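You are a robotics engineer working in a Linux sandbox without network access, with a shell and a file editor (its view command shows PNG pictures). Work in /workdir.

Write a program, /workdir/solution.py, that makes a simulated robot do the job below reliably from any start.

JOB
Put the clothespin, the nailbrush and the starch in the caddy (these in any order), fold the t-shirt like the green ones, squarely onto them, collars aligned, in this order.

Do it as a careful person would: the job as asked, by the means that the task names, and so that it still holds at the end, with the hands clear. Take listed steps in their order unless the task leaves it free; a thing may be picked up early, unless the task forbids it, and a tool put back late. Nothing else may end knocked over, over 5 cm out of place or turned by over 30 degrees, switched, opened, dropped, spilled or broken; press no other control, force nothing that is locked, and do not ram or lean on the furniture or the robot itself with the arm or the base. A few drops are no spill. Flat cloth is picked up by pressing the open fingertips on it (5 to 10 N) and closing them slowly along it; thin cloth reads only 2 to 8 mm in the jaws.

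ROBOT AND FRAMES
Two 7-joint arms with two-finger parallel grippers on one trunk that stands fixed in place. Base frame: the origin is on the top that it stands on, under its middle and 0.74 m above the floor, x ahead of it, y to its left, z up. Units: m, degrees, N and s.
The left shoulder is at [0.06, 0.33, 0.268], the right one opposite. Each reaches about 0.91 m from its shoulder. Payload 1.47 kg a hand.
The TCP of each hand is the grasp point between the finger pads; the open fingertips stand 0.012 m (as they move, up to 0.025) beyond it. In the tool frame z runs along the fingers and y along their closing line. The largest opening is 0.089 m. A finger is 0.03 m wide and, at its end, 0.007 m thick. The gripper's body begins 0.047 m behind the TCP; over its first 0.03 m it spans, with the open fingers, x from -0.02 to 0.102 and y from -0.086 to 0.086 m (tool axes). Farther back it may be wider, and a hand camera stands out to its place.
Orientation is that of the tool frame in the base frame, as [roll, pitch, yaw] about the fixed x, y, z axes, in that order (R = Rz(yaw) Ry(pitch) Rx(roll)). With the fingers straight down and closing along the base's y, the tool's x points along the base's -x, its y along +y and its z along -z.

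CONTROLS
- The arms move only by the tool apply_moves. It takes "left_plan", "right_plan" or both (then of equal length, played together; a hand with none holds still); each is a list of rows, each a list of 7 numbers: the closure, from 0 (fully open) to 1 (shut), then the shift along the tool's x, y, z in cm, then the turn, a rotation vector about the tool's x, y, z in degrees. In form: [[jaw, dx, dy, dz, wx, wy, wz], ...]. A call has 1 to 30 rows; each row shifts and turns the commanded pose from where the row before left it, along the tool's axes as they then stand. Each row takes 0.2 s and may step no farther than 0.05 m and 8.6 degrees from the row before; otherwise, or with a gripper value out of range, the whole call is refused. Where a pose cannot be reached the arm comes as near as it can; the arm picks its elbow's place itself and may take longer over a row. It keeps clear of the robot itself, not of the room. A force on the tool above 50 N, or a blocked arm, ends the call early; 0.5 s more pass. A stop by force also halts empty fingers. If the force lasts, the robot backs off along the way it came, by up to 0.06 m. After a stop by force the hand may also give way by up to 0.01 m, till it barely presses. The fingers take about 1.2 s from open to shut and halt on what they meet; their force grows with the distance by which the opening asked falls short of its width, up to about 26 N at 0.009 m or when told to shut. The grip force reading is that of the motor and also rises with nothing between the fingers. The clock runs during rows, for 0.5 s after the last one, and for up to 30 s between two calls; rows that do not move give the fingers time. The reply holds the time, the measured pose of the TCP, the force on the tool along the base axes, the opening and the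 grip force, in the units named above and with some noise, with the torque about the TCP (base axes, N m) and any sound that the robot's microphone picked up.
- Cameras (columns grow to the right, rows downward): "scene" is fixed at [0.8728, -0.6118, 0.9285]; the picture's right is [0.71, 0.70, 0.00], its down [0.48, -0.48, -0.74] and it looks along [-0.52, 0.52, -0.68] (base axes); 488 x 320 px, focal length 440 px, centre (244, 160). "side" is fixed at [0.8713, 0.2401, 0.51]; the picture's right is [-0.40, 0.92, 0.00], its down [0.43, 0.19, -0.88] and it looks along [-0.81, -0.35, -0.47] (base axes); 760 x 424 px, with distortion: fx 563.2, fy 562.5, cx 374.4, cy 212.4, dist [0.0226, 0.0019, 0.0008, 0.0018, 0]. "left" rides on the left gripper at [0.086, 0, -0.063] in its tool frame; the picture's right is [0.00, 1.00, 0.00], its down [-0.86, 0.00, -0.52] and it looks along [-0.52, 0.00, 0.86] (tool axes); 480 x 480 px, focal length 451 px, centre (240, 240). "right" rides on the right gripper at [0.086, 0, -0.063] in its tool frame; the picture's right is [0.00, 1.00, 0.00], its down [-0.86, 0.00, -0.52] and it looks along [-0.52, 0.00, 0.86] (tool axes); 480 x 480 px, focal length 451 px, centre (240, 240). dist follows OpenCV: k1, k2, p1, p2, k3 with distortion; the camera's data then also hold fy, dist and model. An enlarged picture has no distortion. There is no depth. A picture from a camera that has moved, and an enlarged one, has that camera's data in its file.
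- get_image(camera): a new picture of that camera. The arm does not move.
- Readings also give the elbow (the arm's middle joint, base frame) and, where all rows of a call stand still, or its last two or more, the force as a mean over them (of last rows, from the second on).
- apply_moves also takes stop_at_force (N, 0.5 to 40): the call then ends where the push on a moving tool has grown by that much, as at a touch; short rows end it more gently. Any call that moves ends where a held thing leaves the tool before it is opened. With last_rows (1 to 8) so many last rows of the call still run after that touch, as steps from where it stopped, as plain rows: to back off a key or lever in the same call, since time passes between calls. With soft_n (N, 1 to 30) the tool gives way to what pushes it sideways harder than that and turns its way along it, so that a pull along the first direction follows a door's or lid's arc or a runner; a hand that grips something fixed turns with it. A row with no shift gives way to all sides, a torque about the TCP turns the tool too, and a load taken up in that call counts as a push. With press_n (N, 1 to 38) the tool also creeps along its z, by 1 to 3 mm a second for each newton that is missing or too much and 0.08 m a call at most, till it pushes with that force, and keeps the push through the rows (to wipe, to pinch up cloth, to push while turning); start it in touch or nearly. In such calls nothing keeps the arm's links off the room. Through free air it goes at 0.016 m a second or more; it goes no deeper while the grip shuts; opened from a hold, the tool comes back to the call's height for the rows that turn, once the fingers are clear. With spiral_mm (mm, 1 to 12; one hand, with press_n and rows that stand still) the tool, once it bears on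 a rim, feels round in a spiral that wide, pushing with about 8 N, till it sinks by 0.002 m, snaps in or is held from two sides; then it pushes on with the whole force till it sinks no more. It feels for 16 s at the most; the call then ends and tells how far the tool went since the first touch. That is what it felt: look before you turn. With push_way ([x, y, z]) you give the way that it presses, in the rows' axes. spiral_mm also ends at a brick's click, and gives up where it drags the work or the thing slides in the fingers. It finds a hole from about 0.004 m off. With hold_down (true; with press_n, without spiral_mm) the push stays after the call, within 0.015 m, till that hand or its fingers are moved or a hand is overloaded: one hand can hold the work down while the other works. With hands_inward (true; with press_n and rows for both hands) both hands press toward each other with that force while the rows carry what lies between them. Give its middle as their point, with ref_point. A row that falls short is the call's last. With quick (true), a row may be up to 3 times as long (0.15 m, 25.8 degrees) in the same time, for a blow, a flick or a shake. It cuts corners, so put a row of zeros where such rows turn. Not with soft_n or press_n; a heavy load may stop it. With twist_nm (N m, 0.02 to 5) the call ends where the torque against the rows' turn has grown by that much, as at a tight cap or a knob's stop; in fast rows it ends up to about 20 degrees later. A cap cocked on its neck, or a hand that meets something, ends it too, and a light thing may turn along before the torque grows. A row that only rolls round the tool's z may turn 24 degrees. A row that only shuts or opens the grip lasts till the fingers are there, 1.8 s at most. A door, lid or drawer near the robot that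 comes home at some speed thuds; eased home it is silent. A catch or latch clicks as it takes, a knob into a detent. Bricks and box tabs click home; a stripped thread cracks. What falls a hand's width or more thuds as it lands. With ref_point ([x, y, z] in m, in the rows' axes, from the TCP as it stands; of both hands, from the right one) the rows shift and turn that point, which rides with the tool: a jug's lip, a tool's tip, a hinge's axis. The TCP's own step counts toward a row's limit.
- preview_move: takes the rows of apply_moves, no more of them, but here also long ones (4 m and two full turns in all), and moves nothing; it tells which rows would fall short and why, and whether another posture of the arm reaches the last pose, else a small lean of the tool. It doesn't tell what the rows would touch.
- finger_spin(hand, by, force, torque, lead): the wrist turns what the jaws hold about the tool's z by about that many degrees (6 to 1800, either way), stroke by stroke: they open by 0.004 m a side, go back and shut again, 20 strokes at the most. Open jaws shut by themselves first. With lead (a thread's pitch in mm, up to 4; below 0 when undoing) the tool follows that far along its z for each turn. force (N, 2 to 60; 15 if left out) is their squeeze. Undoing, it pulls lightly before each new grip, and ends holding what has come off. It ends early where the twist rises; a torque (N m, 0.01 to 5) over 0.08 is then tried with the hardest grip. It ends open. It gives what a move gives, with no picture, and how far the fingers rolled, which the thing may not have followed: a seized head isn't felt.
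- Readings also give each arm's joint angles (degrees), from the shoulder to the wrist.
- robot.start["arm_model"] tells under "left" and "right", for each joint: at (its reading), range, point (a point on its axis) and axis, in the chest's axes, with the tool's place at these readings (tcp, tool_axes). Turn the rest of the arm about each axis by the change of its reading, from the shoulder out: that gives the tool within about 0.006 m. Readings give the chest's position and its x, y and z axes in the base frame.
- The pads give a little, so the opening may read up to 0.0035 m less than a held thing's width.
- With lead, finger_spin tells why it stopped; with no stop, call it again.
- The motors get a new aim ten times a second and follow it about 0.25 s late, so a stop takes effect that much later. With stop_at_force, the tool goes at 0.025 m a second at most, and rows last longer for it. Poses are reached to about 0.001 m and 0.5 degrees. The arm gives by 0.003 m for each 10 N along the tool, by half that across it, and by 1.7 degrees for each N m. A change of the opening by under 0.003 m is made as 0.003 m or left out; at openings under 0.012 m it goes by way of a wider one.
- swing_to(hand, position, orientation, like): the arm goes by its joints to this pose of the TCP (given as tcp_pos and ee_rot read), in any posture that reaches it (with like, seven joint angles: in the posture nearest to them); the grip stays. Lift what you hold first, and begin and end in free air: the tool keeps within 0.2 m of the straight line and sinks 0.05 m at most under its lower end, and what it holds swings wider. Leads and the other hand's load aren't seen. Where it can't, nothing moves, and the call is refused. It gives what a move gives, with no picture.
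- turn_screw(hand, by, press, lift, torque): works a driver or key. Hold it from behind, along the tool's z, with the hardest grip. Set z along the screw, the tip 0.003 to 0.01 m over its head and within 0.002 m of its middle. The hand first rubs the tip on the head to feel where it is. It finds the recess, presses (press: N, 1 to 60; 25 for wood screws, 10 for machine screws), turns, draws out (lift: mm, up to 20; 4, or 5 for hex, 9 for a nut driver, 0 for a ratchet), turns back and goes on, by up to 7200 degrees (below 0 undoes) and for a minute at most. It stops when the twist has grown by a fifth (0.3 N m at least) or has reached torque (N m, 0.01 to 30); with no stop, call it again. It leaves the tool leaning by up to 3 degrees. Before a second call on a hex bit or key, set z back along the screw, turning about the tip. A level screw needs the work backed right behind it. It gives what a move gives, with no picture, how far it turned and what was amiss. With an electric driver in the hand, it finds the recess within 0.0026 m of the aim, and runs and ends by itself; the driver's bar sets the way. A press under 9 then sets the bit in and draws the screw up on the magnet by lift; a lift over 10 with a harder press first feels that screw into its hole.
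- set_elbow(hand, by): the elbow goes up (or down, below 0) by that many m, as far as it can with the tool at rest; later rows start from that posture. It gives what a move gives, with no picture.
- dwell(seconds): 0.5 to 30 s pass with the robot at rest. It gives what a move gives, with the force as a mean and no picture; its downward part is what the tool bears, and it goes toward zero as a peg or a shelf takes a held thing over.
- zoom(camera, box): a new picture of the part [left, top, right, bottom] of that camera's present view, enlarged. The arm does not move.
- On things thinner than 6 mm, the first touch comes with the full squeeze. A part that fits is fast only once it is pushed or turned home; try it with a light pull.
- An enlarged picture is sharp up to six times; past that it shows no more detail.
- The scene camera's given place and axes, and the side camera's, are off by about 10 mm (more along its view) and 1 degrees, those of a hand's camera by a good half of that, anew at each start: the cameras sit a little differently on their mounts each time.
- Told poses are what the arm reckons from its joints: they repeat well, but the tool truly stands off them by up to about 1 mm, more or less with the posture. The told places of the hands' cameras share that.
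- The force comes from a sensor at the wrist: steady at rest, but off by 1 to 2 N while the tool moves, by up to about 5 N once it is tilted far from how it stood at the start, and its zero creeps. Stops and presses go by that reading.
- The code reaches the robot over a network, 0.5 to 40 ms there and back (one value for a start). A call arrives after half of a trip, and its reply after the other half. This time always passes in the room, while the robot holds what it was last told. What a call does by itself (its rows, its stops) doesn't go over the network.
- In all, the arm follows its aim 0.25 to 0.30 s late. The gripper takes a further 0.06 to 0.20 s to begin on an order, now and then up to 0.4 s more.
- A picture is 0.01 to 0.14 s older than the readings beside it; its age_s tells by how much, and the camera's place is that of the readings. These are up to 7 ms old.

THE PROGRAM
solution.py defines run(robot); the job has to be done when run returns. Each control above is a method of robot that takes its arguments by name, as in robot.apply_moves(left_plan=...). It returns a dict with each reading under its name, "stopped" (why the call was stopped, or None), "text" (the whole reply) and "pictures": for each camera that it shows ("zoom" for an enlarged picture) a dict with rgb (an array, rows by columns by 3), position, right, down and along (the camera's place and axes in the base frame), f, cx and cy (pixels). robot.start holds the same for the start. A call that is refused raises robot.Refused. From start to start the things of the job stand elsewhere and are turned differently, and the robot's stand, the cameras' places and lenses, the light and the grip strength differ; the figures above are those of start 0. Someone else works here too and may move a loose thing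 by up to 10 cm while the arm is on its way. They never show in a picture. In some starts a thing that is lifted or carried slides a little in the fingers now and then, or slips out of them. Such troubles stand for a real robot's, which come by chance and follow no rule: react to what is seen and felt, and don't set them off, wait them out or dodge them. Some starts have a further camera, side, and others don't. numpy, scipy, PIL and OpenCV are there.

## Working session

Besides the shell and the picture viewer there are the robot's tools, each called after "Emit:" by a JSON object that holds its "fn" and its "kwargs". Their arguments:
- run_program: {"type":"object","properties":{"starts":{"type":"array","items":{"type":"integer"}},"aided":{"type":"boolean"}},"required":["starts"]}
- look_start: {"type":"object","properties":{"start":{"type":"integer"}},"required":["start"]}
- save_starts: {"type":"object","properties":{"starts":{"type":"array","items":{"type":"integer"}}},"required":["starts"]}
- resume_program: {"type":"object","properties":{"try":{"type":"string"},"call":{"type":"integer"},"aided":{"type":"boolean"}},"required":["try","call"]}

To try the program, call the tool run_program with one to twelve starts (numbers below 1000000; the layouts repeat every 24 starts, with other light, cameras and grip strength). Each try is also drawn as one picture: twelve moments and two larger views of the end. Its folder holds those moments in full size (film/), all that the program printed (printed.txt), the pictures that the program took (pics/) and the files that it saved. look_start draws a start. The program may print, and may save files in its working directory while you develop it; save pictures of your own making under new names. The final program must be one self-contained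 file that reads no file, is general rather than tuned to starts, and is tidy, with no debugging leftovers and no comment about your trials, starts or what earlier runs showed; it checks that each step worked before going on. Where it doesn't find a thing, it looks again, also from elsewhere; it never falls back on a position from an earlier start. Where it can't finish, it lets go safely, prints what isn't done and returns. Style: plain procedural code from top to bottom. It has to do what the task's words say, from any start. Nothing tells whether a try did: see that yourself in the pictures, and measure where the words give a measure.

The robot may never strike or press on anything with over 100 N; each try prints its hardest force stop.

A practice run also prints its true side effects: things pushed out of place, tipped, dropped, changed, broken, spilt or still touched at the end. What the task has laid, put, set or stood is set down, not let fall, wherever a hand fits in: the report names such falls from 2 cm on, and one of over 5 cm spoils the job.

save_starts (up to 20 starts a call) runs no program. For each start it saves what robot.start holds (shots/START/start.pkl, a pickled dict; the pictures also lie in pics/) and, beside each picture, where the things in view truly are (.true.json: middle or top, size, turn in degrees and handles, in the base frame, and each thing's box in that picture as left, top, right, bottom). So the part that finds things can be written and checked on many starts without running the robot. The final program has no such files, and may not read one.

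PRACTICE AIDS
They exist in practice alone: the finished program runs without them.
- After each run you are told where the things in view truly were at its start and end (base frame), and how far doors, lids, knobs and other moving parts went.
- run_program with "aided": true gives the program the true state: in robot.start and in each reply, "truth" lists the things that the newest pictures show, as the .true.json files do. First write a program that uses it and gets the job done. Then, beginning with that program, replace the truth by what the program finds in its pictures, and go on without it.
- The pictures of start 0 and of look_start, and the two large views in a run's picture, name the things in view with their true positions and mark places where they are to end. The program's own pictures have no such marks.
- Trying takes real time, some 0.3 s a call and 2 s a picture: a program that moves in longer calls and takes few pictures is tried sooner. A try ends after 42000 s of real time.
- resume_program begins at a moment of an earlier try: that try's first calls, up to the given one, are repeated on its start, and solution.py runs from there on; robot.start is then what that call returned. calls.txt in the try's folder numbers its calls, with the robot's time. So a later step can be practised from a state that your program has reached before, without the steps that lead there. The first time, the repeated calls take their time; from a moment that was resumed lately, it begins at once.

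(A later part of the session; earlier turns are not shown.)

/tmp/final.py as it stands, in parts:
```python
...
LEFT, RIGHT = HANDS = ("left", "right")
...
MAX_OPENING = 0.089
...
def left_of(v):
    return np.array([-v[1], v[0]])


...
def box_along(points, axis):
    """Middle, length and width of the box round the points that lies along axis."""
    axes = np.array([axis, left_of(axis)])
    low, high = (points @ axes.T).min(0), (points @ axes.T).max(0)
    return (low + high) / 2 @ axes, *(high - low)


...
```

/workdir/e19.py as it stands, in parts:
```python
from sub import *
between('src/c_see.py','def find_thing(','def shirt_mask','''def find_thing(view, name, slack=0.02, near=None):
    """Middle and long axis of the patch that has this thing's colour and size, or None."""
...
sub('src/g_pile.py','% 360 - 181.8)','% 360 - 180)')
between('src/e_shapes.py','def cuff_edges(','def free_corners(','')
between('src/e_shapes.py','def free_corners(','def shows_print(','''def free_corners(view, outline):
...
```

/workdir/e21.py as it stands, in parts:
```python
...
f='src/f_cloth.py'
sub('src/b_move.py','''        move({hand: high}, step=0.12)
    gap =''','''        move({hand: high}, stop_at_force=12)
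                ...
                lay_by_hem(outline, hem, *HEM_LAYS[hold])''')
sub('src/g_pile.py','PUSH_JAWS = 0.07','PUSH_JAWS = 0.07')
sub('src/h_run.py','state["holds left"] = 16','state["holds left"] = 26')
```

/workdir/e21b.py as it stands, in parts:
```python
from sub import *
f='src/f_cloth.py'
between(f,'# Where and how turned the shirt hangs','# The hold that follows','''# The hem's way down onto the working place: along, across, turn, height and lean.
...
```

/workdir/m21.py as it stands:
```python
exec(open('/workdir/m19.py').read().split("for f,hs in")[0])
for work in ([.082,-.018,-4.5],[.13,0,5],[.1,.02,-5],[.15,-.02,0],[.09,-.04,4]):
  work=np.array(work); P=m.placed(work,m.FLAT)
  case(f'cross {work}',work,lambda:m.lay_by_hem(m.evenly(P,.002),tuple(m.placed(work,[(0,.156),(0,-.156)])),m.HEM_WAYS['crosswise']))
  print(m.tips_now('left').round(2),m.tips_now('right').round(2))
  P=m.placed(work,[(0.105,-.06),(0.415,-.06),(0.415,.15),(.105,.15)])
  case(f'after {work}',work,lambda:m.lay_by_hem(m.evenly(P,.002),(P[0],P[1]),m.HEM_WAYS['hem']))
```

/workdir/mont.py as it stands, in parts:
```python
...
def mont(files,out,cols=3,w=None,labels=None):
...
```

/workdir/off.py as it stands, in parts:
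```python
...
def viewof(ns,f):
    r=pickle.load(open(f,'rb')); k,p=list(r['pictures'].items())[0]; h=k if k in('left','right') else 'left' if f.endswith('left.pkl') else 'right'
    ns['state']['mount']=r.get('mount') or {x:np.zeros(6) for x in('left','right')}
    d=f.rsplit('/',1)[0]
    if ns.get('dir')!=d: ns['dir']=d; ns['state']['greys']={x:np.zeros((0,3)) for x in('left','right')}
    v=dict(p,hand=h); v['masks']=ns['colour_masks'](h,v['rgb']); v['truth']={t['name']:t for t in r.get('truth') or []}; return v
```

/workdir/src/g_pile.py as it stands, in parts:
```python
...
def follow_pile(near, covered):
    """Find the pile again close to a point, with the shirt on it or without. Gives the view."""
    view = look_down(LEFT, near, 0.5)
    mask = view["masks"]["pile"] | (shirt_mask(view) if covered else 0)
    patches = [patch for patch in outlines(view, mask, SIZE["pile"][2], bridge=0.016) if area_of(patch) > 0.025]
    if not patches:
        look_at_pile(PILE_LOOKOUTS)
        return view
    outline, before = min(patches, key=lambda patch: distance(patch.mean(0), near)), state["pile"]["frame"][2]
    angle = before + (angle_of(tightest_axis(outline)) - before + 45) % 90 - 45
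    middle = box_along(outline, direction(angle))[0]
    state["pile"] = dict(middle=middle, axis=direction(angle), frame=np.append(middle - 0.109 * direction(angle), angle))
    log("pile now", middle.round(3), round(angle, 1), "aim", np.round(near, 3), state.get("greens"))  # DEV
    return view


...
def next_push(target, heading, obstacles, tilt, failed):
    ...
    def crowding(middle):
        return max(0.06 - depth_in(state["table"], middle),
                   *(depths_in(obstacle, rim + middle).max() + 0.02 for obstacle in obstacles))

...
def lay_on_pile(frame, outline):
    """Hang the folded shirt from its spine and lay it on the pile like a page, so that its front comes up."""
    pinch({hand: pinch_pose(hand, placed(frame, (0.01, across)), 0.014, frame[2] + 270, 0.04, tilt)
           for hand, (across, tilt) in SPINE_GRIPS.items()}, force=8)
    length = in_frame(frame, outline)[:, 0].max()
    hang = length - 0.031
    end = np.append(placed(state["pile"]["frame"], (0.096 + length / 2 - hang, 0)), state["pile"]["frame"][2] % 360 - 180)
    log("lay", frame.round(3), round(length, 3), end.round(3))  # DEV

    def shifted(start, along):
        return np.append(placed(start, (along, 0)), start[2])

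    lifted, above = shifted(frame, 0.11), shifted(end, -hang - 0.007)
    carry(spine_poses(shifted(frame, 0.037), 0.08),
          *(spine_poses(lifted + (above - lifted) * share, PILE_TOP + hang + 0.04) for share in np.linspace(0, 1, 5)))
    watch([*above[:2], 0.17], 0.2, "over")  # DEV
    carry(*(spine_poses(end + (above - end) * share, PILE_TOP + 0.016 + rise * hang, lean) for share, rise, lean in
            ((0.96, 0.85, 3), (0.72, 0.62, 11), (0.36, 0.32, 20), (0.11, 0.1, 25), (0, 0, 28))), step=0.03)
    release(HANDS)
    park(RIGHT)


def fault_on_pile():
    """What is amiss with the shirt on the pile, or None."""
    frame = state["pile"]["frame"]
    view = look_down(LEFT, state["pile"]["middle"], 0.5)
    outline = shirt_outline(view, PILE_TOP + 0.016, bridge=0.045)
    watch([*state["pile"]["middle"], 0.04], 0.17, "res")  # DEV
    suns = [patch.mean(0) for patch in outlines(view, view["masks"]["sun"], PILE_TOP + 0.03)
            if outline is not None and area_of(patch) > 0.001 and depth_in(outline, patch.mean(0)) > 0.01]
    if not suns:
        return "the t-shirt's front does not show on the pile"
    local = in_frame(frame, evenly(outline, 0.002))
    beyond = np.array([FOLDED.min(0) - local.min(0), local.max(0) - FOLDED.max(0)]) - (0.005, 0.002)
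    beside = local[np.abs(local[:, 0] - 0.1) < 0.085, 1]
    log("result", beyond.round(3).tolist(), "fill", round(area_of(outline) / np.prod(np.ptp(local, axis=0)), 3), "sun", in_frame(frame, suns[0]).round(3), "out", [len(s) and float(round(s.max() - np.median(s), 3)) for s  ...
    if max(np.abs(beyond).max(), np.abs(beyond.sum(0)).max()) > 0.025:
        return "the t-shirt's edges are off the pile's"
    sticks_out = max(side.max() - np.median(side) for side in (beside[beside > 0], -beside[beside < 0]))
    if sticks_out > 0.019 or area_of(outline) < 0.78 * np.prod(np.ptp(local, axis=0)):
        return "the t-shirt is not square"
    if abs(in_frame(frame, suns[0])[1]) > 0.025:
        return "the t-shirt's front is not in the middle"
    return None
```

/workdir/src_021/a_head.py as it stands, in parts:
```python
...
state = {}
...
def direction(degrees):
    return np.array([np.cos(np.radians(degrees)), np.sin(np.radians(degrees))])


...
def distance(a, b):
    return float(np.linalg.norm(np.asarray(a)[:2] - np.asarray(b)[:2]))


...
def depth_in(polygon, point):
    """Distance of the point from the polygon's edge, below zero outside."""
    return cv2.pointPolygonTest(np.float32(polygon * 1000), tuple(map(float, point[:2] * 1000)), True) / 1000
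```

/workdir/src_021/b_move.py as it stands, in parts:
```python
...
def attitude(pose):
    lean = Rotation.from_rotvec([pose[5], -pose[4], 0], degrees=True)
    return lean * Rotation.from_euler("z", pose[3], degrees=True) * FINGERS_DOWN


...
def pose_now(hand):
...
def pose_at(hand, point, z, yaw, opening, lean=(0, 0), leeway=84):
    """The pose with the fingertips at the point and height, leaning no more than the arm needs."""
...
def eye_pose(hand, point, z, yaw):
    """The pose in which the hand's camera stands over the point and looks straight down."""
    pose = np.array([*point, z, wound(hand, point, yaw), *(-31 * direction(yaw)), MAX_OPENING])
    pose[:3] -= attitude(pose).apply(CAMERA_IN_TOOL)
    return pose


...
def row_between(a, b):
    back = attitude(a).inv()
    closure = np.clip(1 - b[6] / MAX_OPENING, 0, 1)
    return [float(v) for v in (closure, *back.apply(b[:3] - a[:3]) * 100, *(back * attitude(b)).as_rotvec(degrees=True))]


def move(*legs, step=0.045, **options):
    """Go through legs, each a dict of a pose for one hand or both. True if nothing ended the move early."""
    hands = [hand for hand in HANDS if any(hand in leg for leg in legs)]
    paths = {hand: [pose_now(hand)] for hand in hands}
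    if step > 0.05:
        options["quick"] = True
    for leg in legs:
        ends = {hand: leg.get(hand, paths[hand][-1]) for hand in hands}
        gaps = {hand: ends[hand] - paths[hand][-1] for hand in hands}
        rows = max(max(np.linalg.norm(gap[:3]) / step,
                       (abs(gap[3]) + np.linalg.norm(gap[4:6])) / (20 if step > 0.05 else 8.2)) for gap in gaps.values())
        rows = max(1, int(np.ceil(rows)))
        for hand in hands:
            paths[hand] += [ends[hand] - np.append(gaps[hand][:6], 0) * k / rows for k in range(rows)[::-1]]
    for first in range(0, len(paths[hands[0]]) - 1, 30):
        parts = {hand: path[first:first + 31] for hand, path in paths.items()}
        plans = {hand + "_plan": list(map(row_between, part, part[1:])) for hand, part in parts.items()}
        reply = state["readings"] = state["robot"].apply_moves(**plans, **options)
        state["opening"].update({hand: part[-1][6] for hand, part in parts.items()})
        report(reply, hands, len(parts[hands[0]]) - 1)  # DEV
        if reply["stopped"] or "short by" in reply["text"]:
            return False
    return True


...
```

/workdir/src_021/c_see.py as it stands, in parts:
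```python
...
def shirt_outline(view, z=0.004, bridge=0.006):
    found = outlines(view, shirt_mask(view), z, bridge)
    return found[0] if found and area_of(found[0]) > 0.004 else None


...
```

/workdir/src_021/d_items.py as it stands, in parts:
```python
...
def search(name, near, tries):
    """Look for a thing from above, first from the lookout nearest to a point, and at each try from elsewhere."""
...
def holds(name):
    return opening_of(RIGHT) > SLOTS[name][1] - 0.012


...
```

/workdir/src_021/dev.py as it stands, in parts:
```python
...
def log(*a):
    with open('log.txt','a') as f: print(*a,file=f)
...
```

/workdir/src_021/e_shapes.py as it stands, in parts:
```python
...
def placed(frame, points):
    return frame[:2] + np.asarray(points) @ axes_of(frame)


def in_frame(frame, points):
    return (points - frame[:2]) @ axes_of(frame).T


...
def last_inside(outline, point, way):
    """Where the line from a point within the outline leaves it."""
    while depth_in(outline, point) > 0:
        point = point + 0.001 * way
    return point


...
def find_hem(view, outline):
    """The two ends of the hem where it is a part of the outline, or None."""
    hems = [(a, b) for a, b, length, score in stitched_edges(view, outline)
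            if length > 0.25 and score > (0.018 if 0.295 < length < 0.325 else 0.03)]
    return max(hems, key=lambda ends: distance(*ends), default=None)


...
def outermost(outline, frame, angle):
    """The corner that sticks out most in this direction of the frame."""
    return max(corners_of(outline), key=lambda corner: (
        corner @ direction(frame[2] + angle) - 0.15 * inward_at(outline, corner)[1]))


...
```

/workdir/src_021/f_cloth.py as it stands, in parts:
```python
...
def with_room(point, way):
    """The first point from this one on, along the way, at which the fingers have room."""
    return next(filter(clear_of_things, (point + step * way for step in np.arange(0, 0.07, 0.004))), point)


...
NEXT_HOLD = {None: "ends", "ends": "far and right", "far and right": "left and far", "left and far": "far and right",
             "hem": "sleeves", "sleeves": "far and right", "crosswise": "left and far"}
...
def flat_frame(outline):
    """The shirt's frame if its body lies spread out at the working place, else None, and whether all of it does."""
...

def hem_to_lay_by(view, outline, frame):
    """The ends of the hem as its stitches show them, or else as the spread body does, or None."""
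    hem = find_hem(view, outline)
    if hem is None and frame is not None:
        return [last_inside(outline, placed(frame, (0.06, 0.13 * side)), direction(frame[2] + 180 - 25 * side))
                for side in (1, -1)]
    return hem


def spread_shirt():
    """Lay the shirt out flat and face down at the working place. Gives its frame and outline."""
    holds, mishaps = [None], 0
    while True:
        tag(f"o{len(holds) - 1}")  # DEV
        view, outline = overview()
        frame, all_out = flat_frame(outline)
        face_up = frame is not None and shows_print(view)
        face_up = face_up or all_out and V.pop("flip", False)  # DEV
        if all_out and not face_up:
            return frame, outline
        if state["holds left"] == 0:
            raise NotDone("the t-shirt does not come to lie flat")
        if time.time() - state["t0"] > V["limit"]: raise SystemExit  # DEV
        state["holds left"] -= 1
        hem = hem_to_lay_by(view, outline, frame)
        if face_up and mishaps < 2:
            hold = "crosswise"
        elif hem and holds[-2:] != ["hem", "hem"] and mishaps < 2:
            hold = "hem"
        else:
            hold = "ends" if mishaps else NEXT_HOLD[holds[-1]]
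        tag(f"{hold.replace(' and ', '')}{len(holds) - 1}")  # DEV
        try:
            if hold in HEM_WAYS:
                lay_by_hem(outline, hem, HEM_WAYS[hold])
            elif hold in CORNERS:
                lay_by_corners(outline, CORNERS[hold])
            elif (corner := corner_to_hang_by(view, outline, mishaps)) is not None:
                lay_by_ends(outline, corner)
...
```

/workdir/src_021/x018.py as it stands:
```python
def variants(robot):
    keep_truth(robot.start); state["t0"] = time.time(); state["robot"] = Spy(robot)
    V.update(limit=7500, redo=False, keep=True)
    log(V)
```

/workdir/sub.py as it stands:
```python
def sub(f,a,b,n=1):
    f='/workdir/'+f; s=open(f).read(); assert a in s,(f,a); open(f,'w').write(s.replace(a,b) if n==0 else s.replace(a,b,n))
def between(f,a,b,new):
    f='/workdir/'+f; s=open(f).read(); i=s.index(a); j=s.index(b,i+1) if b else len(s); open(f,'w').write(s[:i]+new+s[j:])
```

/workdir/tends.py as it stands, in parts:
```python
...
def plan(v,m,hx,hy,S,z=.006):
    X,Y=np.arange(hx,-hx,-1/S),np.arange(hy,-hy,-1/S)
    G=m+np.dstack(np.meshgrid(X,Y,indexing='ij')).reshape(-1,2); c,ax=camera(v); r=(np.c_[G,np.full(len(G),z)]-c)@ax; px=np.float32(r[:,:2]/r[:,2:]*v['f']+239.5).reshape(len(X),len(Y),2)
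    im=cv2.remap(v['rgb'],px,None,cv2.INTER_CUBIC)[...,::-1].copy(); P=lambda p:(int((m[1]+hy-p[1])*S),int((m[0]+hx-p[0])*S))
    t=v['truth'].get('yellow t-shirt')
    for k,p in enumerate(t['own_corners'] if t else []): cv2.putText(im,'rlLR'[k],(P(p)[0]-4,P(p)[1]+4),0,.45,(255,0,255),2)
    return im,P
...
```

```bash
cd /workdir && python3 - <<'E'
from sub import *
sub('src/g_pile.py','0.06 - depth_in(state["table"], middle)','0.085 - depth_in(state["table"], middle)')
E
(python3 tpush2.py 3 > /tmp/p1.txt &  python3 tpush2.py 4 > /tmp/p2.txt; wait); paste -d'\n' /tmp/p1.txt /tmp/p2.txt
```

```text
0 2/-9/0.19! 1/-5/0.22 [0.005 0] || 3/-2/0.26 0/0/0.21 [0.013 -5] || 8s
0 2/-9/0.19! 1/-6/0.24 [0.003 3] || 3/-5/0.27 0/4/0.19 [0.009 -0] || 10s
1 2/-9/0.08 1/6/0.16 [0.005 -3] || 0/1/0.08 3/7/0.17 [0.006 -7] || 11s
1 2/-9/0.08 1/6/0.17 [0.017 1] || 0/-3/0.07 3/-1/0.18 [0.011 -4] || 12s
2 2/-1/0.24! 1/1/0.25 [0.003 3] || 3/1/0.24 0/-7/0.26 [0.008 4] || 17s
2 2/-1/0.24! 1/6/0.24 [0.006 -9] || 3/11/0.24 0/10/0.27 [0.010 -12] || 15s
3 1/-8/0.03 2/1/0.07s [0.015 3] || 0/-6/0.08 [0.012 -1] || 5s
3 1/-8/0.03 2/3/0.09 [0.005 3] || 0/-14/0.09 [0.018 -1] || 3s
4 2/-2/0.24! 1/-4/0.21 [0.018 -1] || 3/-1/0.19 0/-5/0.24 [0.013 0] || 12s
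4 2/-2/0.24! 1/-1/0.19 [0.007 -2] || 3/0/0.18 0/-3/0.24 [0.012 -6] || 12s
5 2/-9/0.12! 1/-5/0.29 [0.014 -2] || 3/-0/0.29 0/4/0.12 [0.012 -12] || 17s
5 2/-9/0.12! 1/-7/0.29 [0.012 4] || 3/-6/0.28 0/-2/0.12 [0.027 -3] || 19s
6 2/-2/0.15! 1/2/0.36 [0.012 -1] || 3/-1/0.38 0/2/0.15 [0.012 2] || 22s
6 2/-2/0.15! 1/1/0.36 [0.014 -3] || 3/1/0.36 0/3/0.17 1/-3/0.03 [0.019 -5] || 26s
7 1/12/0.23 [0.010 0] || 3/9/0.23 [0.016 -7] || 1s
7 1/12/0.23 [0.010 -5] || 3/15/0.22 [0.024 -12] || 1s
8 1/-2/0.33 [0.009 -4] || 3/7/0.33 [0.011 -7] || 1s
8 1/-2/0.33 [0.004 0] || 3/0/0.33 [0.009 -4] || 1s
9 2/-11/0.12s [0.010 -12] || 0/-3/0.12 [0.025 3] || 4s
9 2/-11/0.12s [0.022 -5] || 0/-8/0.12 [0.017 5] || 4s
10 1/-2/0.26 [0.008 -0] || 3/-2/0.25 [0.010 -5] || 1s
10 1/-2/0.26 [0.014 0] || 3/-2/0.26 [0.010 -1] || 1s
11 1/4/0.19 2/-10/0.20 [0.024 -1] || 3/7/0.22 0/0/0.15 [0.008 -6] || 22s
11 1/4/0.19 2/-10/0.19 [0.014 -7] || 3/7/0.17 0/-17/0.18 [0.023 -0] || 26s
12 2/-2/0.15! 1/2/0.27 [0.014 -3] || 3/1/0.27 0/3/0.13 [0.013 1] || 12s
12 2/-2/0.15! 1/-2/0.26 [0.011 -1] || 3/-1/0.24 0/-11/0.17 [0.021 7] || 17s
13 1/1/0.31 [0.006 -5] || 3/7/0.31 [0.016 -2] || 1s
13 1/1/0.31 [0.005 0] || 3/1/0.31 [0.014 -11] || 1s
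14 2/-2/0.23! 1/-0/0.24 [0.020 -5] || 3/3/0.24 0/4/0.21 [0.015 -9] || 15s
14 2/-2/0.23! 1/6/0.26 [0.007 -4] || 3/2/0.26 0/4/0.24 [0.015 -5] || 15s
15 1/-14/0.24 [0.020 1] || 3/-10/0.24 [0.016 -1] || 1s
15 1/-14/0.24 [0.012 3] || 3/-12/0.24 [0.027 1] || 1s
16 1/-15/0.31 [0.015 12] || 3/-10/0.31 [0.010 -5] || 1s
16 1/-15/0.31 [0.018 12] || 3/-10/0.31 [0.013 -3] || 1s
17 2/4/0.21! 1/4/0.13 [0.011 -3] || 3/-6/0.11 0/-6/0.22 [0.011 4] || 10s
17 2/4/0.21! 1/-2/0.13 [0.014 -2] || 3/-7/0.12 0/-0/0.21 [0.012 1] || 10s
18 2/-1/0.15 1/-1/0.17 [0.014 -2] || 3/-1/0.15 0/-5/0.17 3/11/0.03s [0.012 1] || 11s
18 2/-1/0.15 1/-5/0.15 [0.001 3] || 3/-6/0.14 0/-11/0.15 [0.007 8] || 9s
20 2/4/0.09 1/7/0.29 [0.014 -2] || 3/-7/0.27 0/-7/0.12 [0.022 3] || 18s
20 2/4/0.09 1/7/0.29 [0.014 -5] || 3/-4/0.29 0/2/0.12 [0.011 0] || 19s
21 1/-2/0.15 [0.004 4] || 3/-6/0.15 [0.007 -2] || 1s
21 1/-2/0.15 [0.008 -4] || 3/2/0.15 [0.008 -10] || 1s
22 1/3/0.26 [0.000 -3] || 3/14/0.26 [0.015 -9] || 1s
22 1/3/0.26 [0.018 2] || 3/4/0.25 [0.025 -11] || 1s
23 2/-9/0.12 1/-5/0.24 [0.014 1] || 3/-3/0.24 0/3/0.12 [0.010 -5] || 14s
23 2/-9/0.12 1/-3/0.24 [0.010 5] || 3/-7/0.24 0/-4/0.11 [0.027 7] || 14s
```

```bash
cd /workdir && grep -n -B14 -A12 "near the robot's body" runs/021_start830/log.txt | cut -c1-330 | head -60
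```

```text
116-  [o2] rows 1 t 182.2 real 4 r [0.099, -0.12, 0.14] [270, -32, 0] F[-0.7, -1.7, -1.6] o0.0256 g0.0 e0.03 
117-  swung right [-19. -10.   0. 110.   0.  80. -79.] [-2.1, -22.4, -15.4, 135.3, -6.3, 66.6, -73.9] 184.3  [ 0.    -0.001  0.     0.    -0.087  0.05 ]
118-  [o2] rows 1 t 185.7 real 10 r [0.4, -0.449, 0.22] [240, 0, 0] F[-0.1, -0.4, -0.4] o0.0888 g0.0 e-0.01 
119-  [o2] rows 1 t 186.4 real 2 l [0.1, 0.151, 0.14] [90, -33, 6] F[-0.6, 0.1, -0.1] o0.0256 g0.1 e0.11 
120-  swung left [ 23. -10.   0. 110.   0.  80. -67.] [44.5, -27.1, -12.6, 94.8, 19.9, 94.0, -53.1] 188.6  [-0.001 -0.    -0.    -0.03   0.074  0.2  ]
121-  [o2] rows 1 t 189.9 real 8 l [0.321, 0.08, 0.54] [90, 0, -31] F[-0.9, -0.5, -0.1] o0.0884 g0.1 e0.01 
122-truth None
123-flat [0.099 0.023 3.283] work [0.095 0.016 0.057] body 1.0 collar 1.0 shoulders 1.0 [0.52336523 0.0468872 ]
124-  swung left [ 47. -10.   0. 110.   0.  80. -41.] [4.0, -43.4, 40.3, 156.6, 35.9, 96.0, -68.3] 192.8  [-0.001  0.    -0.     0.014  0.039 -0.06 ]
125-  [crosswise2] rows 1 t 194.1 real 12 l [0.097, 0.156, 0.118] [92, -30, 6] F[-0.5, 0.1, -0.6] o0.034 g0.1 e-0.12 
126-  swung right [ 52. -10.   0. 110.   0.  80. -40.] [11.2, -43.4, 38.4, 156.4, 40.6, 87.7, -67.9] 195.9  [-0.001 -0.     0.     0.26   0.083 -0.014]
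127-  [crosswise2] rows 1 t 197.2 real 8 r [0.107, -0.112, 0.116] [272, -24, 0] F[-0.8, -1.4, -0.9] o0.034 g0.1 e-0.12 
128-  [crosswise2] rows 4 t 200.2 real 13 l [0.097, 0.156, 0.008] [92, 0, 6] F[0.0, -0.2, 0.3] o0.034 g0.1 e-0.01 r [0.105, -0.111, 0.006] [272, 0, 0] F[0.5, -0.3, -0.1] o0.034 g0.0 e-0.01 
129-  [crosswise2] rows 3 t 202.3 real 59 l [0.097, 0.156, 0.003] [92, 0, 6] F[0.9, 0.6, 6.1] o0.0036 g27.7 e-0.01 r [0.105, -0.111, 0.002] [272, 0, 0] F[0.6, -0.6, 6.0] o0.0032 g28.1 e-0.01 
130:  [crosswise2] rows 14 t 202.9 real 21 l [0.097, 0.156, 0.003] [92, 0, 6] F[0.2, -0.1, 2.2] o0.0036 g27.6 e-0.01 r [0.105, -0.111, 0.002] [272, 0, 0] F[0.0, -0.2, 2.2] o0.0032 g28.0 e-0.01 stopped in row 1 (left hand): the arm was blocked (arm near the robot's body); the commanded pose is now the measured one
131:NOTDONE a move ended early (stopped in row 1 (left hand): the arm was blocked (arm near the robot's body); the commanded pose is now the measured one)
132-  [crosswise2] rows 6 t 205.3 real 42 l [0.097, 0.152, 0.113] [92, -30, 6] F[-0.2, -0.1, -0.5] o0.0256 g0.1 e-0.00 r [0.106, -0.111, 0.111] [272, -24, 0] F[-0.7, -1.4, -1.2] o0.0264 g0.1 e-0.03 
133-  [o3] rows 1 t 206.0 real 3 r [0.106, -0.111, 0.14] [272, -27, 0] F[-0.7, -1.3, -1.1] o0.0264 g0.0 e-0.03 
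134-  swung right [-19. -10.   0. 110.   0.  80. -79.] [-1.7, -22.6, -15.8, 135.4, -6.3, 66.7, -73.8] 207.7  [-0.    -0.001  0.    -0.1   -0.123  0.187]
135-  [o3] rows 1 t 209.1 real 7 r [0.4, -0.45, 0.22] [240, 0, 0] F[0.0, -0.5, -0.2] o0.0888 g0.0 e-0.01 
136-  [o3] rows 1 t 210.0 real 2 l [0.097, 0.153, 0.14] [92, -33, 6] F[-0.4, 0.3, -0.7] o0.0256 g0.0 e-0.01 
137-  swung left [ 23. -10.   0. 110.   0.  80. -67.] [44.5, -27.1, -12.9, 94.8, 20.2, 94.0, -53.4] 212.2  [ 0.     0.    -0.    -0.157 -0.085 -0.1  ]
138-  [o3] rows 1 t 213.5 real 9 l [0.32, 0.08, 0.541] [90, 0, -31] F[-0.7, -0.8, -0.1] o0.0888 g0.1 e0.00 
139-truth None
140-flat [0.086 0.022 3.807] work [0.095 0.016 0.057] body 1.0 collar 1.0 shoulders 1.0 [0.51005107 0.04981141]
141-side 1 hem [0.05  0.157] sleeve [0.356 0.19 ] crease 0.086
142-  swung left [ 17. -10.   0. 110.   0.  80.  21.] [18.9, -12.8, -1.5, 141.5, -0.5, 51.3, 21.2] 215.8  [-0.     0.     0.    -0.109  0.    -0.   ]
143-  [side1] rows 1 t 217.1 real 10 l [0.421, 0.217, 0.116] [184, 0, 0] F[-0.5, -0.4, -0.2] o0.0344 g0.0 e0.06 
```

```bash
cd /workdir && python3 - <<'E'
from sub import *
between('src/f_cloth.py','def hem_to_lay_by','def spread_shirt','''def hem_to_lay_by(view, outline, frame, crosswise):
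    """The ends of the hem as its stitches show them, or else as the way the shirt lies does, or None."""
    hem = find_hem(view, outline)
    if hem is None and crosswise:
        ends = [outermost(outline, state["work"], angle) for angle in (-135, -45)]
        return ends if 0.24 < distance(*ends) < 0.35 else None
    if hem is None and frame is not None:
        return [last_inside(outline, placed(frame, (0.06, 0.13 * side)), direction(frame[2] + 180 - 25 * side))
                for side in (1, -1)]
    return hem


''')
sub('src/f_cloth.py','''        frame, all_out = flat_frame(outline)
        face_up''','''        crosswise = holds[-1] == "crosswise" and not mishaps
        frame, all_out = (None, False) if crosswise else flat_frame(outline)
        face_up''')
sub('src/f_cloth.py','hem_to_lay_by(view, outline, frame)\n        if face','hem_to_lay_by(view, outline, frame, crosswise)\n        if face')
sub('src/f_cloth.py','hold = "ends" if mishaps else NEXT_HOLD[holds[-1]]','hold = "ends" if mishaps or "ends" not in holds[-7:] else NEXT_HOLD[holds[-1]]')
sub('src/g_pile.py','sticks_out > 0.019','sticks_out > 0.015')
E
cat tseq.py | head -30; ls runs/021_start818/*.pkl | head -40 | xargs -n1 basename | tr '\n' ' '
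```

```text
#!/usr/bin/env python3
# tseq.py cols px run... : overviews in order with truth letters and the hold taken after each
from tends import *
ims=[];N=[]; W=int(sys.argv[2])
for spec in sys.argv[3:]:
    d,_,first=spec.partition(':'); d='runs/'+d; L=open(d+'/log.txt').read(); work=np.array(re.search(r'room \[(.*?)\]',L).group(1).split(),float)
    for g in sorted(glob.glob(d+'/0[1-4]_*left.pkl')): viewof(ns,g)
    parts=re.split(r'\nflat ',L)[1:]
    for f,part in zip(sorted(glob.glob(d+'/*_o[0-9]*_left.pkl'),key=lambda f:int(f.split('/')[-1].split('_')[0])),parts):
        if int(f.split('/')[-1].split('_')[0])<int(first or 0): continue
        im,P=plan(viewof(ns,f),placed(work,(0.2,0)),.27,.27,W/.54); kind=re.search(r'\[(hem|cuffs|ends|side|crosswise|farright|leftfar|sleeves)',part)
        for l in part.split('\n'):
            if re.match(r'  \[(hem|ends|crosswise|farright|leftfar|sleeves)',l) and 'rows 3 ' in l:
                for h,x,y,z,o in re.findall(r' ([lr]) \[(.*?), (.*?), (.*?)\] .*? o(\S+)',l):
                    if float(z)<.02 and float(o)<.02 and not(h=='l' and kind.group(1)=='ends'): cv2.circle(im,P((float(x),float(y))),6,(0,0,255) if h=='r' else (255,0,0),2)
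        ims.append(im[:W,:W]); N.append(f.split('start')[1][:-9]+' '+(kind.group(1) if kind else ''))
mont(ims,'view/a.png',int(sys.argv[1]),None,N)
01_survey_left.pkl 02_survey_right.pkl 03_survey_left.pkl 04_survey_right.pkl 05_survey_left.pkl 06_survey_right.pkl 07_survey_left.pkl 08_survey_right.pkl 09_survey_left.pkl 10_survey_right.pkl 11_survey_left.pkl 12_items_right.pkl 13_items_right.pkl 14_items_right.pkl 15_items_right.pkl 16_items_right.pkl 17_items_right.pkl 18_items_right.pkl 19_items_right.pkl 20_items_right.pkl 21_items_right.pkl 22_items_right.pkl 23_items_right.pkl 24_items_right.pkl 25_room_right.pkl 26_o0_left.pkl 27_ends0_left.pkl 28_o1_left.pkl 29_o2_left.pkl 30_o3_left.pkl 31_o4_left.pkl 32_o5_left.pkl 33_o6_left.pkl 34_o7_left.pkl 35_o8_left.pkl 36_o9_left.pkl 37_o10_left.pkl 38_o11_left.pkl 39_o12_left.pkl 40_o13_left.pkl 
```

```bash
cd /workdir && cat > tcw.py <<'E'
from tends import *
ims=[];N=[];W=300
for d in sorted(glob.glob('runs/021_*')):
    L=open(d+'/log.txt').read(); work=np.array(re.search(r'room \[(.*?)\]',L).group(1).split(),float); state['work']=work
    for g in sorted(glob.glob(d+'/0[1-4]_*left.pkl')): viewof(ns,g)
    for k in sorted(set(map(int,re.findall(r'\[crosswise(\d+)\]',L)))):
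        for f in glob.glob(d+f'/*_o{k+1}_left.pkl')[:1]:
            v=viewof(ns,f); o=shirt_outline(v); im,P=plan(v,placed(work,(0.23,0.08)),.3,.3,W/.6)
            h=hem_to_lay_by(v,o,None,True)
            if h is not None: cv2.arrowedLine(im,P(h[0]),P(h[1]),(0,0,255),1,tipLength=.05)
            ims.append(im[:W,:W]); N.append(f.split('start')[1][:-9]+(' %.3f'%distance(*h) if h is not None else '')+(' F' if find_hem(v,o) else ''))
mont(ims,'view/a.png',5,None,N)
E
head -8 tends.py; python3 tcw.py
```

```text
#!/usr/bin/env python3
# tends.py cols 'glob of ends pics' : tail picture (with truth + pinch) and the overview after it
import sys,re
from off import *
from mont import mont
ns=prog('a_head.py','b_move.py','c_see.py','e_shapes.py'); globals().update(ns)
def plan(v,m,hx,hy,S,z=.006):
    X,Y=np.arange(hx,-hx,-1/S),np.arange(hy,-hy,-1/S)Traceback (most recent call last):
  File "/workdir/tcw.py", line 9, in <module>
    h=hem_to_lay_by(v,o,None,True)
      ^^^^^^^^^^^^^
NameError: name 'hem_to_lay_by' is not defined
```

View /workdir/view/a.png

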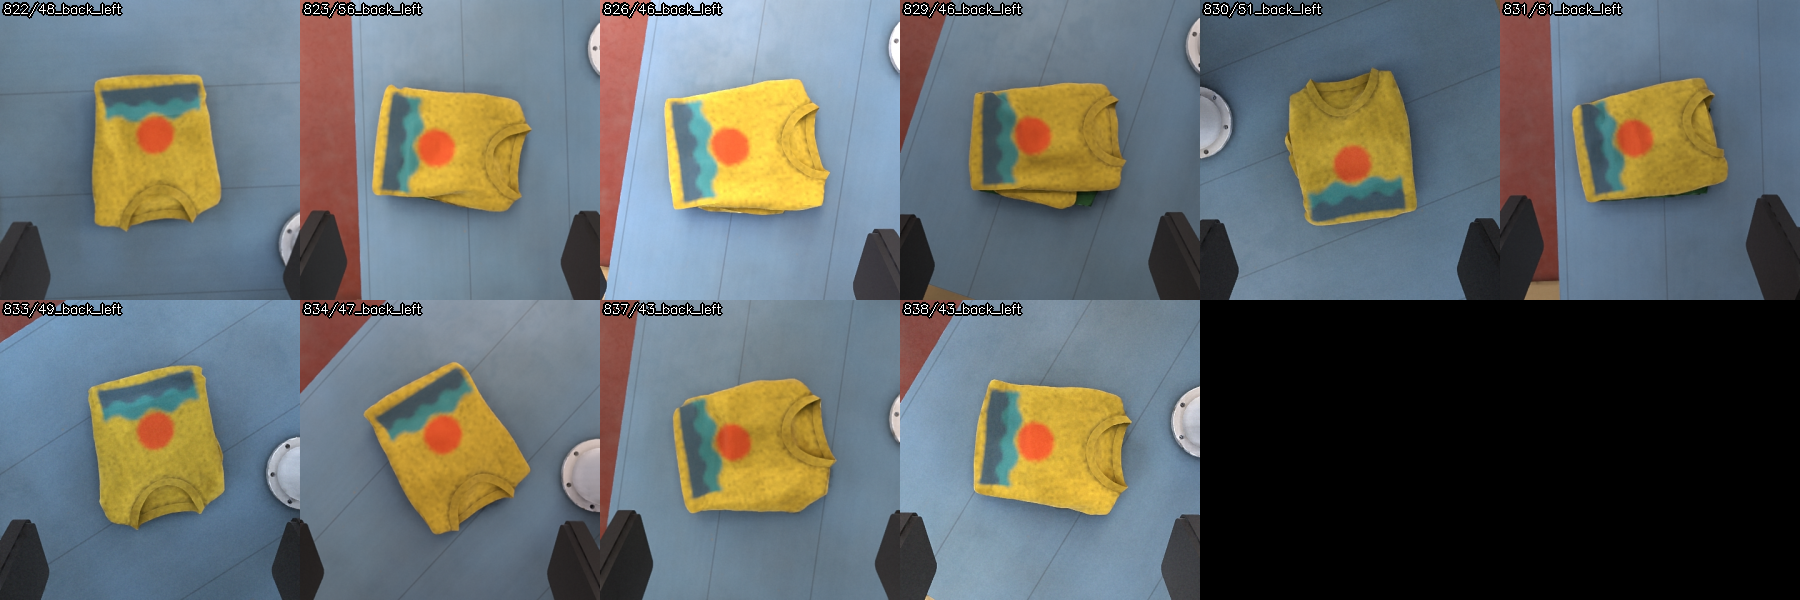

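```bash
cd /workdir && sed -i "1a exec(open('src/f_cloth.py').read(),ns); globals().update(ns)" tcw.py && python3 tcw.py && echo ok
```

```text
ok
```

View /workdir/view/a.png

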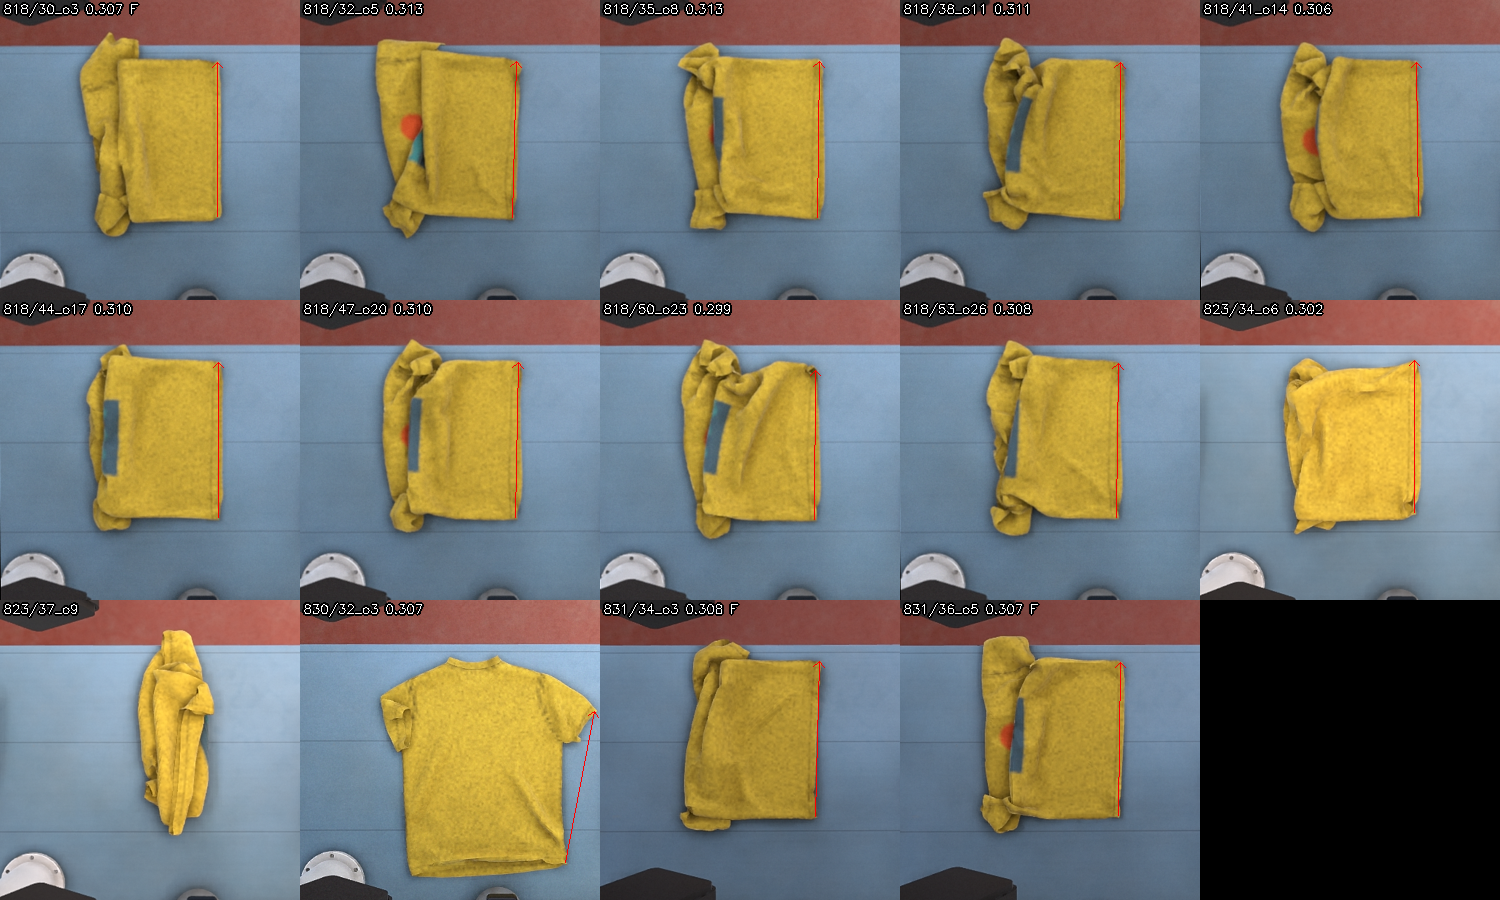

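```bash
cd /workdir && ./b.sh h_run.py x018.py; python3 m13.py 0 3 9 2>&1 | tail -12 | cut -c1-200; python3 m21.py 2>&1 | tail -8 | cut -c1-200; ./strip.py /tmp/final.py; awk 'length>120{print FILENAME":"NR": "$0}' /tmp/final.py; cat strip.py
```

```text
0
room [0.08  0.    0.069] [ 0.038 -0.181]|corner [0.015 0.052]|corner [ 0.016 -0.053]|fault None|
3
  WARN side1 arms fore hand (np.float64(0.024), ([0.4, -0.08, 0.15], [0.15, -0.02, 0.15]))
  WARN lay arms grip cam (np.float64(0.015), ([0.27, 0.29, 0.29], [0.32, 0.16, 0.29]))
room [ 0.083 -0.019 -3.908] [0. 0.]|corner [0.014 0.051]|corner [ 0.016 -0.054]|fault None|
9
  WARN side1 arms fore hand (np.float64(0.026), ([0.41, -0.09, 0.15], [0.17, -0.04, 0.15]))
room [ 0.095 -0.033 -0.041] [-0.012 -0.059]|corner [0.015 0.052]|corner [ 0.016 -0.052]|fault None|
  WARN cross [ 0.1   0.02 -5.  ] arms cam cam (np.float64(0.022), ([0.13, 0.15, 0.1], [0.1, -0.11, 0.1]))
  WARN cross [ 0.1   0.02 -5.  ] J7 right (-169, array([ 0.48, -0.07,  0.07]))
[ 0.21 -0.04  0.12] [ 0.48 -0.07  0.12]
  WARN cross [ 0.15 -0.02  0.  ] arms cam cam (np.float64(0.03), ([0.32, 0.14, 0.49], [0.56, 0.07, 0.48]))
  WARN cross [ 0.15 -0.02  0.  ] J7 right (-168, array([ 0.54, -0.08,  0.07]))
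[ 0.26 -0.07  0.12] [ 0.54 -0.07  0.12]
  WARN cross [ 0.09 -0.04  4.  ] J7 right (-169, array([ 0.48, -0.04,  0.05]))
[ 0.21 -0.09  0.12] [ 0.48 -0.07  0.12]
undefined set()
unused set()
1456 lines; longer than 120: [195, 208, 235, 403, 517, 1021, 1059, 1068, 1168, 1172, 1232, 1328]
/tmp/final.py:195:     return [float(v) for v in (closure, *back.apply(b[:3] - a[:3]) * 100, *(back * attitude(b)).as_rotvec(degrees=True))]
/tmp/final.py:208:                        (abs(gap[3]) + np.linalg.norm(gap[4:6])) / (20 if step > 0.05 else 8.2)) for gap in gaps.values())
/tmp/final.py:235:         state["readings"] = state["robot"].swing_to(hand=hand, position=high[:3].tolist(), like=list(map(float, upright)),
/tmp/final.py:403:             fine = [(c - a_) / (4 * b_ - 2 * a_ - 2 * c + 1e-9) for a_, b_, c in (fit[y, x - 1:x + 2], fit[y - 1:y + 2, x])]
/tmp/final.py:517:     rises = sum(np.roll(reach, 25 * side) - (np.roll(reach, 13 * side) + np.roll(reach, 35 * side)) / 2 for side in (1, -1))
/tmp/final.py:1021:           {RIGHT: pose_at(RIGHT, low, 0.24, yaw, 0, 15 * way), LEFT: eye_pose(LEFT, top - 0.04 * way, 0.5, work[2] + 90)})
/tmp/final.py:1059:         edge = last_inside(outline, end + (0.045 if covered else 0.018) * inward + 0.02 * left_of(along), -left_of(along))
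/tmp/final.py:1068:     carry(*(abreast(np.append(placed(work, place), work[2] + turn), 0, z, span, lean) for *place, turn, z, lean in way_down))
/tmp/final.py:1168:         for hand, point, line, lead in ((near, hem - 0.014 * outward, 0.082, 0.01), (far, sleeve - 0.017 * outward, crease, 0)):
/tmp/final.py:1172:                 landings[hand] = point - 2 * ((point - frame[:2]) @ outward - line) * outward + lead * direction(frame[2])
/tmp/final.py:1232:     state["pile"] = dict(middle=middle, axis=direction(angle), frame=np.append(middle - 0.109 * direction(angle), angle))
/tmp/final.py:1328:     end = np.append(placed(state["pile"]["frame"], (0.096 + length / 2 - hang, 0)), state["pile"]["frame"][2] % 360 - 180)
#!/usr/bin/env python3
# builds the final program from src/ without the DEV lines
import re,ast,sys,builtins
parts='a_head b_move c_see e_shapes d_items f_cloth g_pile h_run'.split()
s='\n\n\n'.join('\n'.join(l for l in open(f'/workdir/src/{p}.py').read().split('\n') if not l.endswith('# DEV')).strip('\n') for p in parts)+'\n'
s=re.sub(r'\n{4,}','\n\n\n',s)
out=sys.argv[1] if len(sys.argv)>1 else '/workdir/solution.py'
open(out,'w').write(s); t=ast.parse(s)
loads={n.id for n in ast.walk(t) if isinstance(n,ast.Name) and isinstance(n.ctx,ast.Load)}
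stores={n.id for n in ast.walk(t) if isinstance(n,ast.Name) and isinstance(n.ctx,ast.Store)}|{n.name for n in ast.walk(t) if isinstance(n,(ast.FunctionDef,ast.ClassDef))}|{a.arg for n in ast.walk(t) if isinstance(n,ast.arguments) for a in n.args+n.kwonlyargs+[x for x in(n.vararg,n.kwarg) if x]}|{(a.asname or a.name) for n in ast.walk(t) if isinstance(n,(ast.Import,ast.ImportFrom)) for a in n.names}|{n.name for n in ast.walk(t) if isinstance(n,ast.ExceptHandler) and n.name}
print('undefined',loads-stores-set(dir(builtins))); print('unused',stores-loads-{'run','_'})
for f in ast.walk(t):
    if isinstance(f,ast.FunctionDef):
        l={n.id for n in ast.walk(f) if isinstance(n,ast.Name) and isinstance(n.ctx,ast.Load)}; st={n.id for n in ast.walk(f) if isinstance(n,ast.Name) and isinstance(n.ctx,ast.Store)}|{a.arg for a in f.args.args}
        if st-l-{'_'}: print('unused in',f.name,st-l-{'_'})
print(len(s.split('\n')),'lines; longer than 120:',[i+1 for i,l in enumerate(s.split('\n')) if len(l)>120])
```

```bash
cd /workdir && python3 - <<'E'
from sub import *
B,C,S,F,G='src/b_move.py','src/c_see.py','src/e_shapes.py','src/f_cloth.py','src/g_pile.py'
sub(B,'''    closure = np.clip(1 - b[6] / MAX_OPENING, 0, 1)
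    return [float(v) for v in (closure, *back.apply(b[:3] - a[:3]) * 100, *(back * attitude(b)).as_rotvec(degrees=True))]''',
'''    closure, turn = np.clip(1 - b[6] / MAX_OPENING, 0, 1), (back * attitude(b)).as_rotvec(degrees=True)
    return [float(v) for v in (closure, *back.apply(b[:3] - a[:3]) * 100, *turn)]''')
sub(B,'''    paths = {hand: [pose_now(hand)] for hand in hands}
    if step > 0.05:
        options["quick"] = True
''','''    paths, turn = {hand: [pose_now(hand)] for hand in hands}, 8.2
    if step > 0.05:
        options["quick"], turn = True, 20
''')
sub(B,'''        rows = max(max(np.linalg.norm(gap[:3]) / step,
                       (abs(gap[3]) + np.linalg.norm(gap[4:6])) / (20 if step > 0.05 else 8.2)) for gap in gaps.values())
''','''        rows = max(max(np.linalg.norm(gap[:3]) / step, (abs(gap[3]) + np.linalg.norm(gap[4:6])) / turn)
                   for gap in gaps.values())
''')
sub(B,'''state["robot"].swing_to(hand=hand, position=high[:3].tolist(), like=list(map(float, upright)),
                                                    orientation=attitude(high).as_euler("xyz", degrees=True).tolist())''',
'''state["robot"].swing_to(
            hand=hand, position=high[:3].tolist(), like=list(map(float, upright)),
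            orientation=attitude(high).as_euler("xyz", degrees=True).tolist())''')
sub(C,'''            fine = [(c - a_) / (4 * b_ - 2 * a_ - 2 * c + 1e-9) for a_, b_, c in (fit[y, x - 1:x + 2], fit[y - 1:y + 2, x])]
            pairs.append([grid_a @ [col, row, 1], grid_b @ [col + x - search + fine[0], row + y - search + fine[1], 1]])''',
'''            dx, dy = ((after - before) / (4 * peak - 2 * before - 2 * after + 1e-9)
                      for before, peak, after in (fit[y, x - 1:x + 2], fit[y - 1:y + 2, x]))
            pairs.append([grid_a @ [col, row, 1], grid_b @ [col + x - search + dx, row + y - search + dy, 1]])''')
sub(S,'''(np.roll(reach, 13 * side) + np.roll(reach, 35 * side)) / 2 for side in (1, -1))''','''(np.roll(reach, 13 * side) + np.roll(reach, 35 * side)) / 2
                for side in (1, -1))''')
sub(F,'''          {RIGHT: pose_at(RIGHT, low, 0.24, yaw, 0, 15 * way), LEFT: eye_pose(LEFT, top - 0.04 * way, 0.5, work[2] + 90)})''',
'''          {RIGHT: pose_at(RIGHT, low, 0.24, yaw, 0, 15 * way),
           LEFT: eye_pose(LEFT, top - 0.04 * way, 0.5, work[2] + 90)})''')
sub(F,'''        edge = last_inside(outline, end + (0.045 if covered else 0.018) * inward + 0.02 * left_of(along), -left_of(along))
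        ends.append(with_room(edge + 0.012 * left_of(along), inward))''','''        inside = end + (0.045 if covered else 0.018) * inward + 0.02 * left_of(along)
        ends.append(with_room(last_inside(outline, inside, -left_of(along)) + 0.012 * left_of(along), inward))''')
sub(F,'''0, z, span, lean) for *place, turn, z, lean in way_down))''','''0, z, span, lean)
            for *place, turn, z, lean in way_down))''')
sub(F,'''        for hand, point, line, lead in ((near, hem - 0.014 * outward, 0.082, 0.01), (far, sleeve - 0.017 * outward, crease, 0)):
            if''','''        for hand, point, line, lead in ((near, hem - 0.014 * outward, 0.082, 0.01),
                                        (far, sleeve - 0.017 * outward, crease, 0)):
            if''')
sub(F,'''                landings[hand] = point - 2 * ((point - frame[:2]) @ outward - line) * outward + lead * direction(frame[2])''',
'''                flap = (point - frame[:2]) @ outward - line
                landings[hand] = point - 2 * flap * outward + lead * direction(frame[2])''')
sub(G,'''    middle = box_along(outline, direction(angle))[0]
    state["pile"] = dict(middle=middle, axis=direction(angle), frame=np.append(middle - 0.109 * direction(angle), angle))''',
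'''    axis = direction(angle)
    middle = box_along(outline, axis)[0]
    state["pile"] = dict(middle=middle, axis=axis, frame=np.append(middle - 0.109 * axis, angle))''')
sub(G,'''    length = in_frame(frame, outline)[:, 0].max()
    hang = length - 0.031
    end = np.append(placed(state["pile"]["frame"], (0.096 + length / 2 - hang, 0)), state["pile"]["frame"][2] % 360 - 180)''',
'''    length, pile = in_frame(frame, outline)[:, 0].max(), state["pile"]["frame"]
    hang = length - 0.031
    end = np.append(placed(pile, (0.096 + length / 2 - hang, 0)), pile[2] % 360 - 180)''')
E
./b.sh h_run.py x018.py; python3 m13.py 0 2>&1 | tail -3 | cut -c1-200; ./strip.py /tmp/final.py; rm -rf src_022; cp -r src src_022; grep -n -i -E "tried|trial|start [0-9]|debug|DEV|earlier run" /tmp/final.py; ls runs/021_start838 | head -20; ls runs/021_start838/pics | head; ls runs/021_start838/pics | wc -l; head -c 1500 runs/021_start838/calls.txt; df -h /workdir | tail -1
```

```text
0
room [0.08  0.    0.069] [ 0.038 -0.181]|corner [0.015 0.052]|corner [ 0.016 -0.053]|fault None|
undefined set()
unused set()
1464 lines; longer than 120: []
01_survey_left.pkl
02_survey_right.pkl
03_survey_left.pkl
04_survey_right.pkl
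05_survey_left.pkl
06_survey_right.pkl
07_survey_left.pkl
08_survey_right.pkl
09_survey_left.pkl
10_survey_right.pkl
11_survey_left.pkl
12_items_right.pkl
13_items_right.pkl
14_items_right.pkl
15_items_right.pkl
16_items_right.pkl
17_items_right.pkl
18_items_right.pkl
19_items_right.pkl
20_items_right.pkl
000_left.json
000_left.png
000_right.json
000_right.png
000_scene.json
000_scene.png
000_side.json
000_side.png
002_left.json
002_left.png
100
1 2.3 s apply_moves
2 2.3 s get_image
3 2.4 s get_image
4 4.7 s apply_moves
5 4.7 s get_image
6 4.8 s get_image
7 8.4 s apply_moves
8 8.4 s get_image
9 8.5 s get_image
10 10.9 s apply_moves
11 10.9 s get_image
12 10.9 s get_image
13 12.7 s apply_moves
14 12.7 s get_image
15 12.8 s get_image
16 15.2 s swing_to
17 15.2 s get_image
18 19.5 s swing_to
19 20.8 s swing_to
20 20.9 s get_image
21 21.9 s swing_to
22 21.9 s get_image
23 23.2 s apply_moves
24 23.2 s get_image
25 24.2 s apply_moves
26 24.2 s get_image
27 25.3 s apply_moves
28 27.3 s apply_moves
29 28.6 s apply_moves
30 29.9 s apply_moves
31 33.7 s apply_moves
32 34.7 s apply_moves
33 37.7 s apply_moves
34 39.5 s apply_moves
35 40.2 s apply_moves
36 43.0 s swing_to
37 44.3 s apply_moves
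38 44.3 s get_image
39 45.3 s swing_to
40 45.4 s get_image
41 47.1 s apply_moves
42 47.1 s get_image
43 48.1 s apply_moves
44 48.1 s get_image
45 49.3 s apply_moves
46 51.3 s apply_moves
47 52.7 s apply_moves
48 54.7 s apply_moves
49 58.5 s apply_moves
50 59.4 s apply_moves
51 62.4 s apply_moves
52 64.4 s apply_moves
53 65.3 s apply_moves
54 68.3 s swing_to
55 69.6 s apply_moves
56 69.6 s get_image
57 70.8 s swing_to
58 70.8 s get_image
59 72.8 s apply_moves
60 72.8 s get_image
61 73.7 s apply_moves
62 73.7 s get_image
63 74.9 s apply_moves
64 76.8 s apply_moves
65 78.3 s apply_moves
66 79.5 s apply_moves
67 80.4 s apply_moves
68 81.4 s apply_moves
69 84.4 s apply_moves
70 86.1 s apply_moves
71 86.9 s apply_moves
72 89.5 s swing_to
73 90.9/dev/vda        252G  9.2G   72G  12% /
```

```bash
cd /workdir && ./strip.py && cp solution.py final_022.py
```

```text
undefined set()
unused set()
1464 lines; longer than 120: []
```

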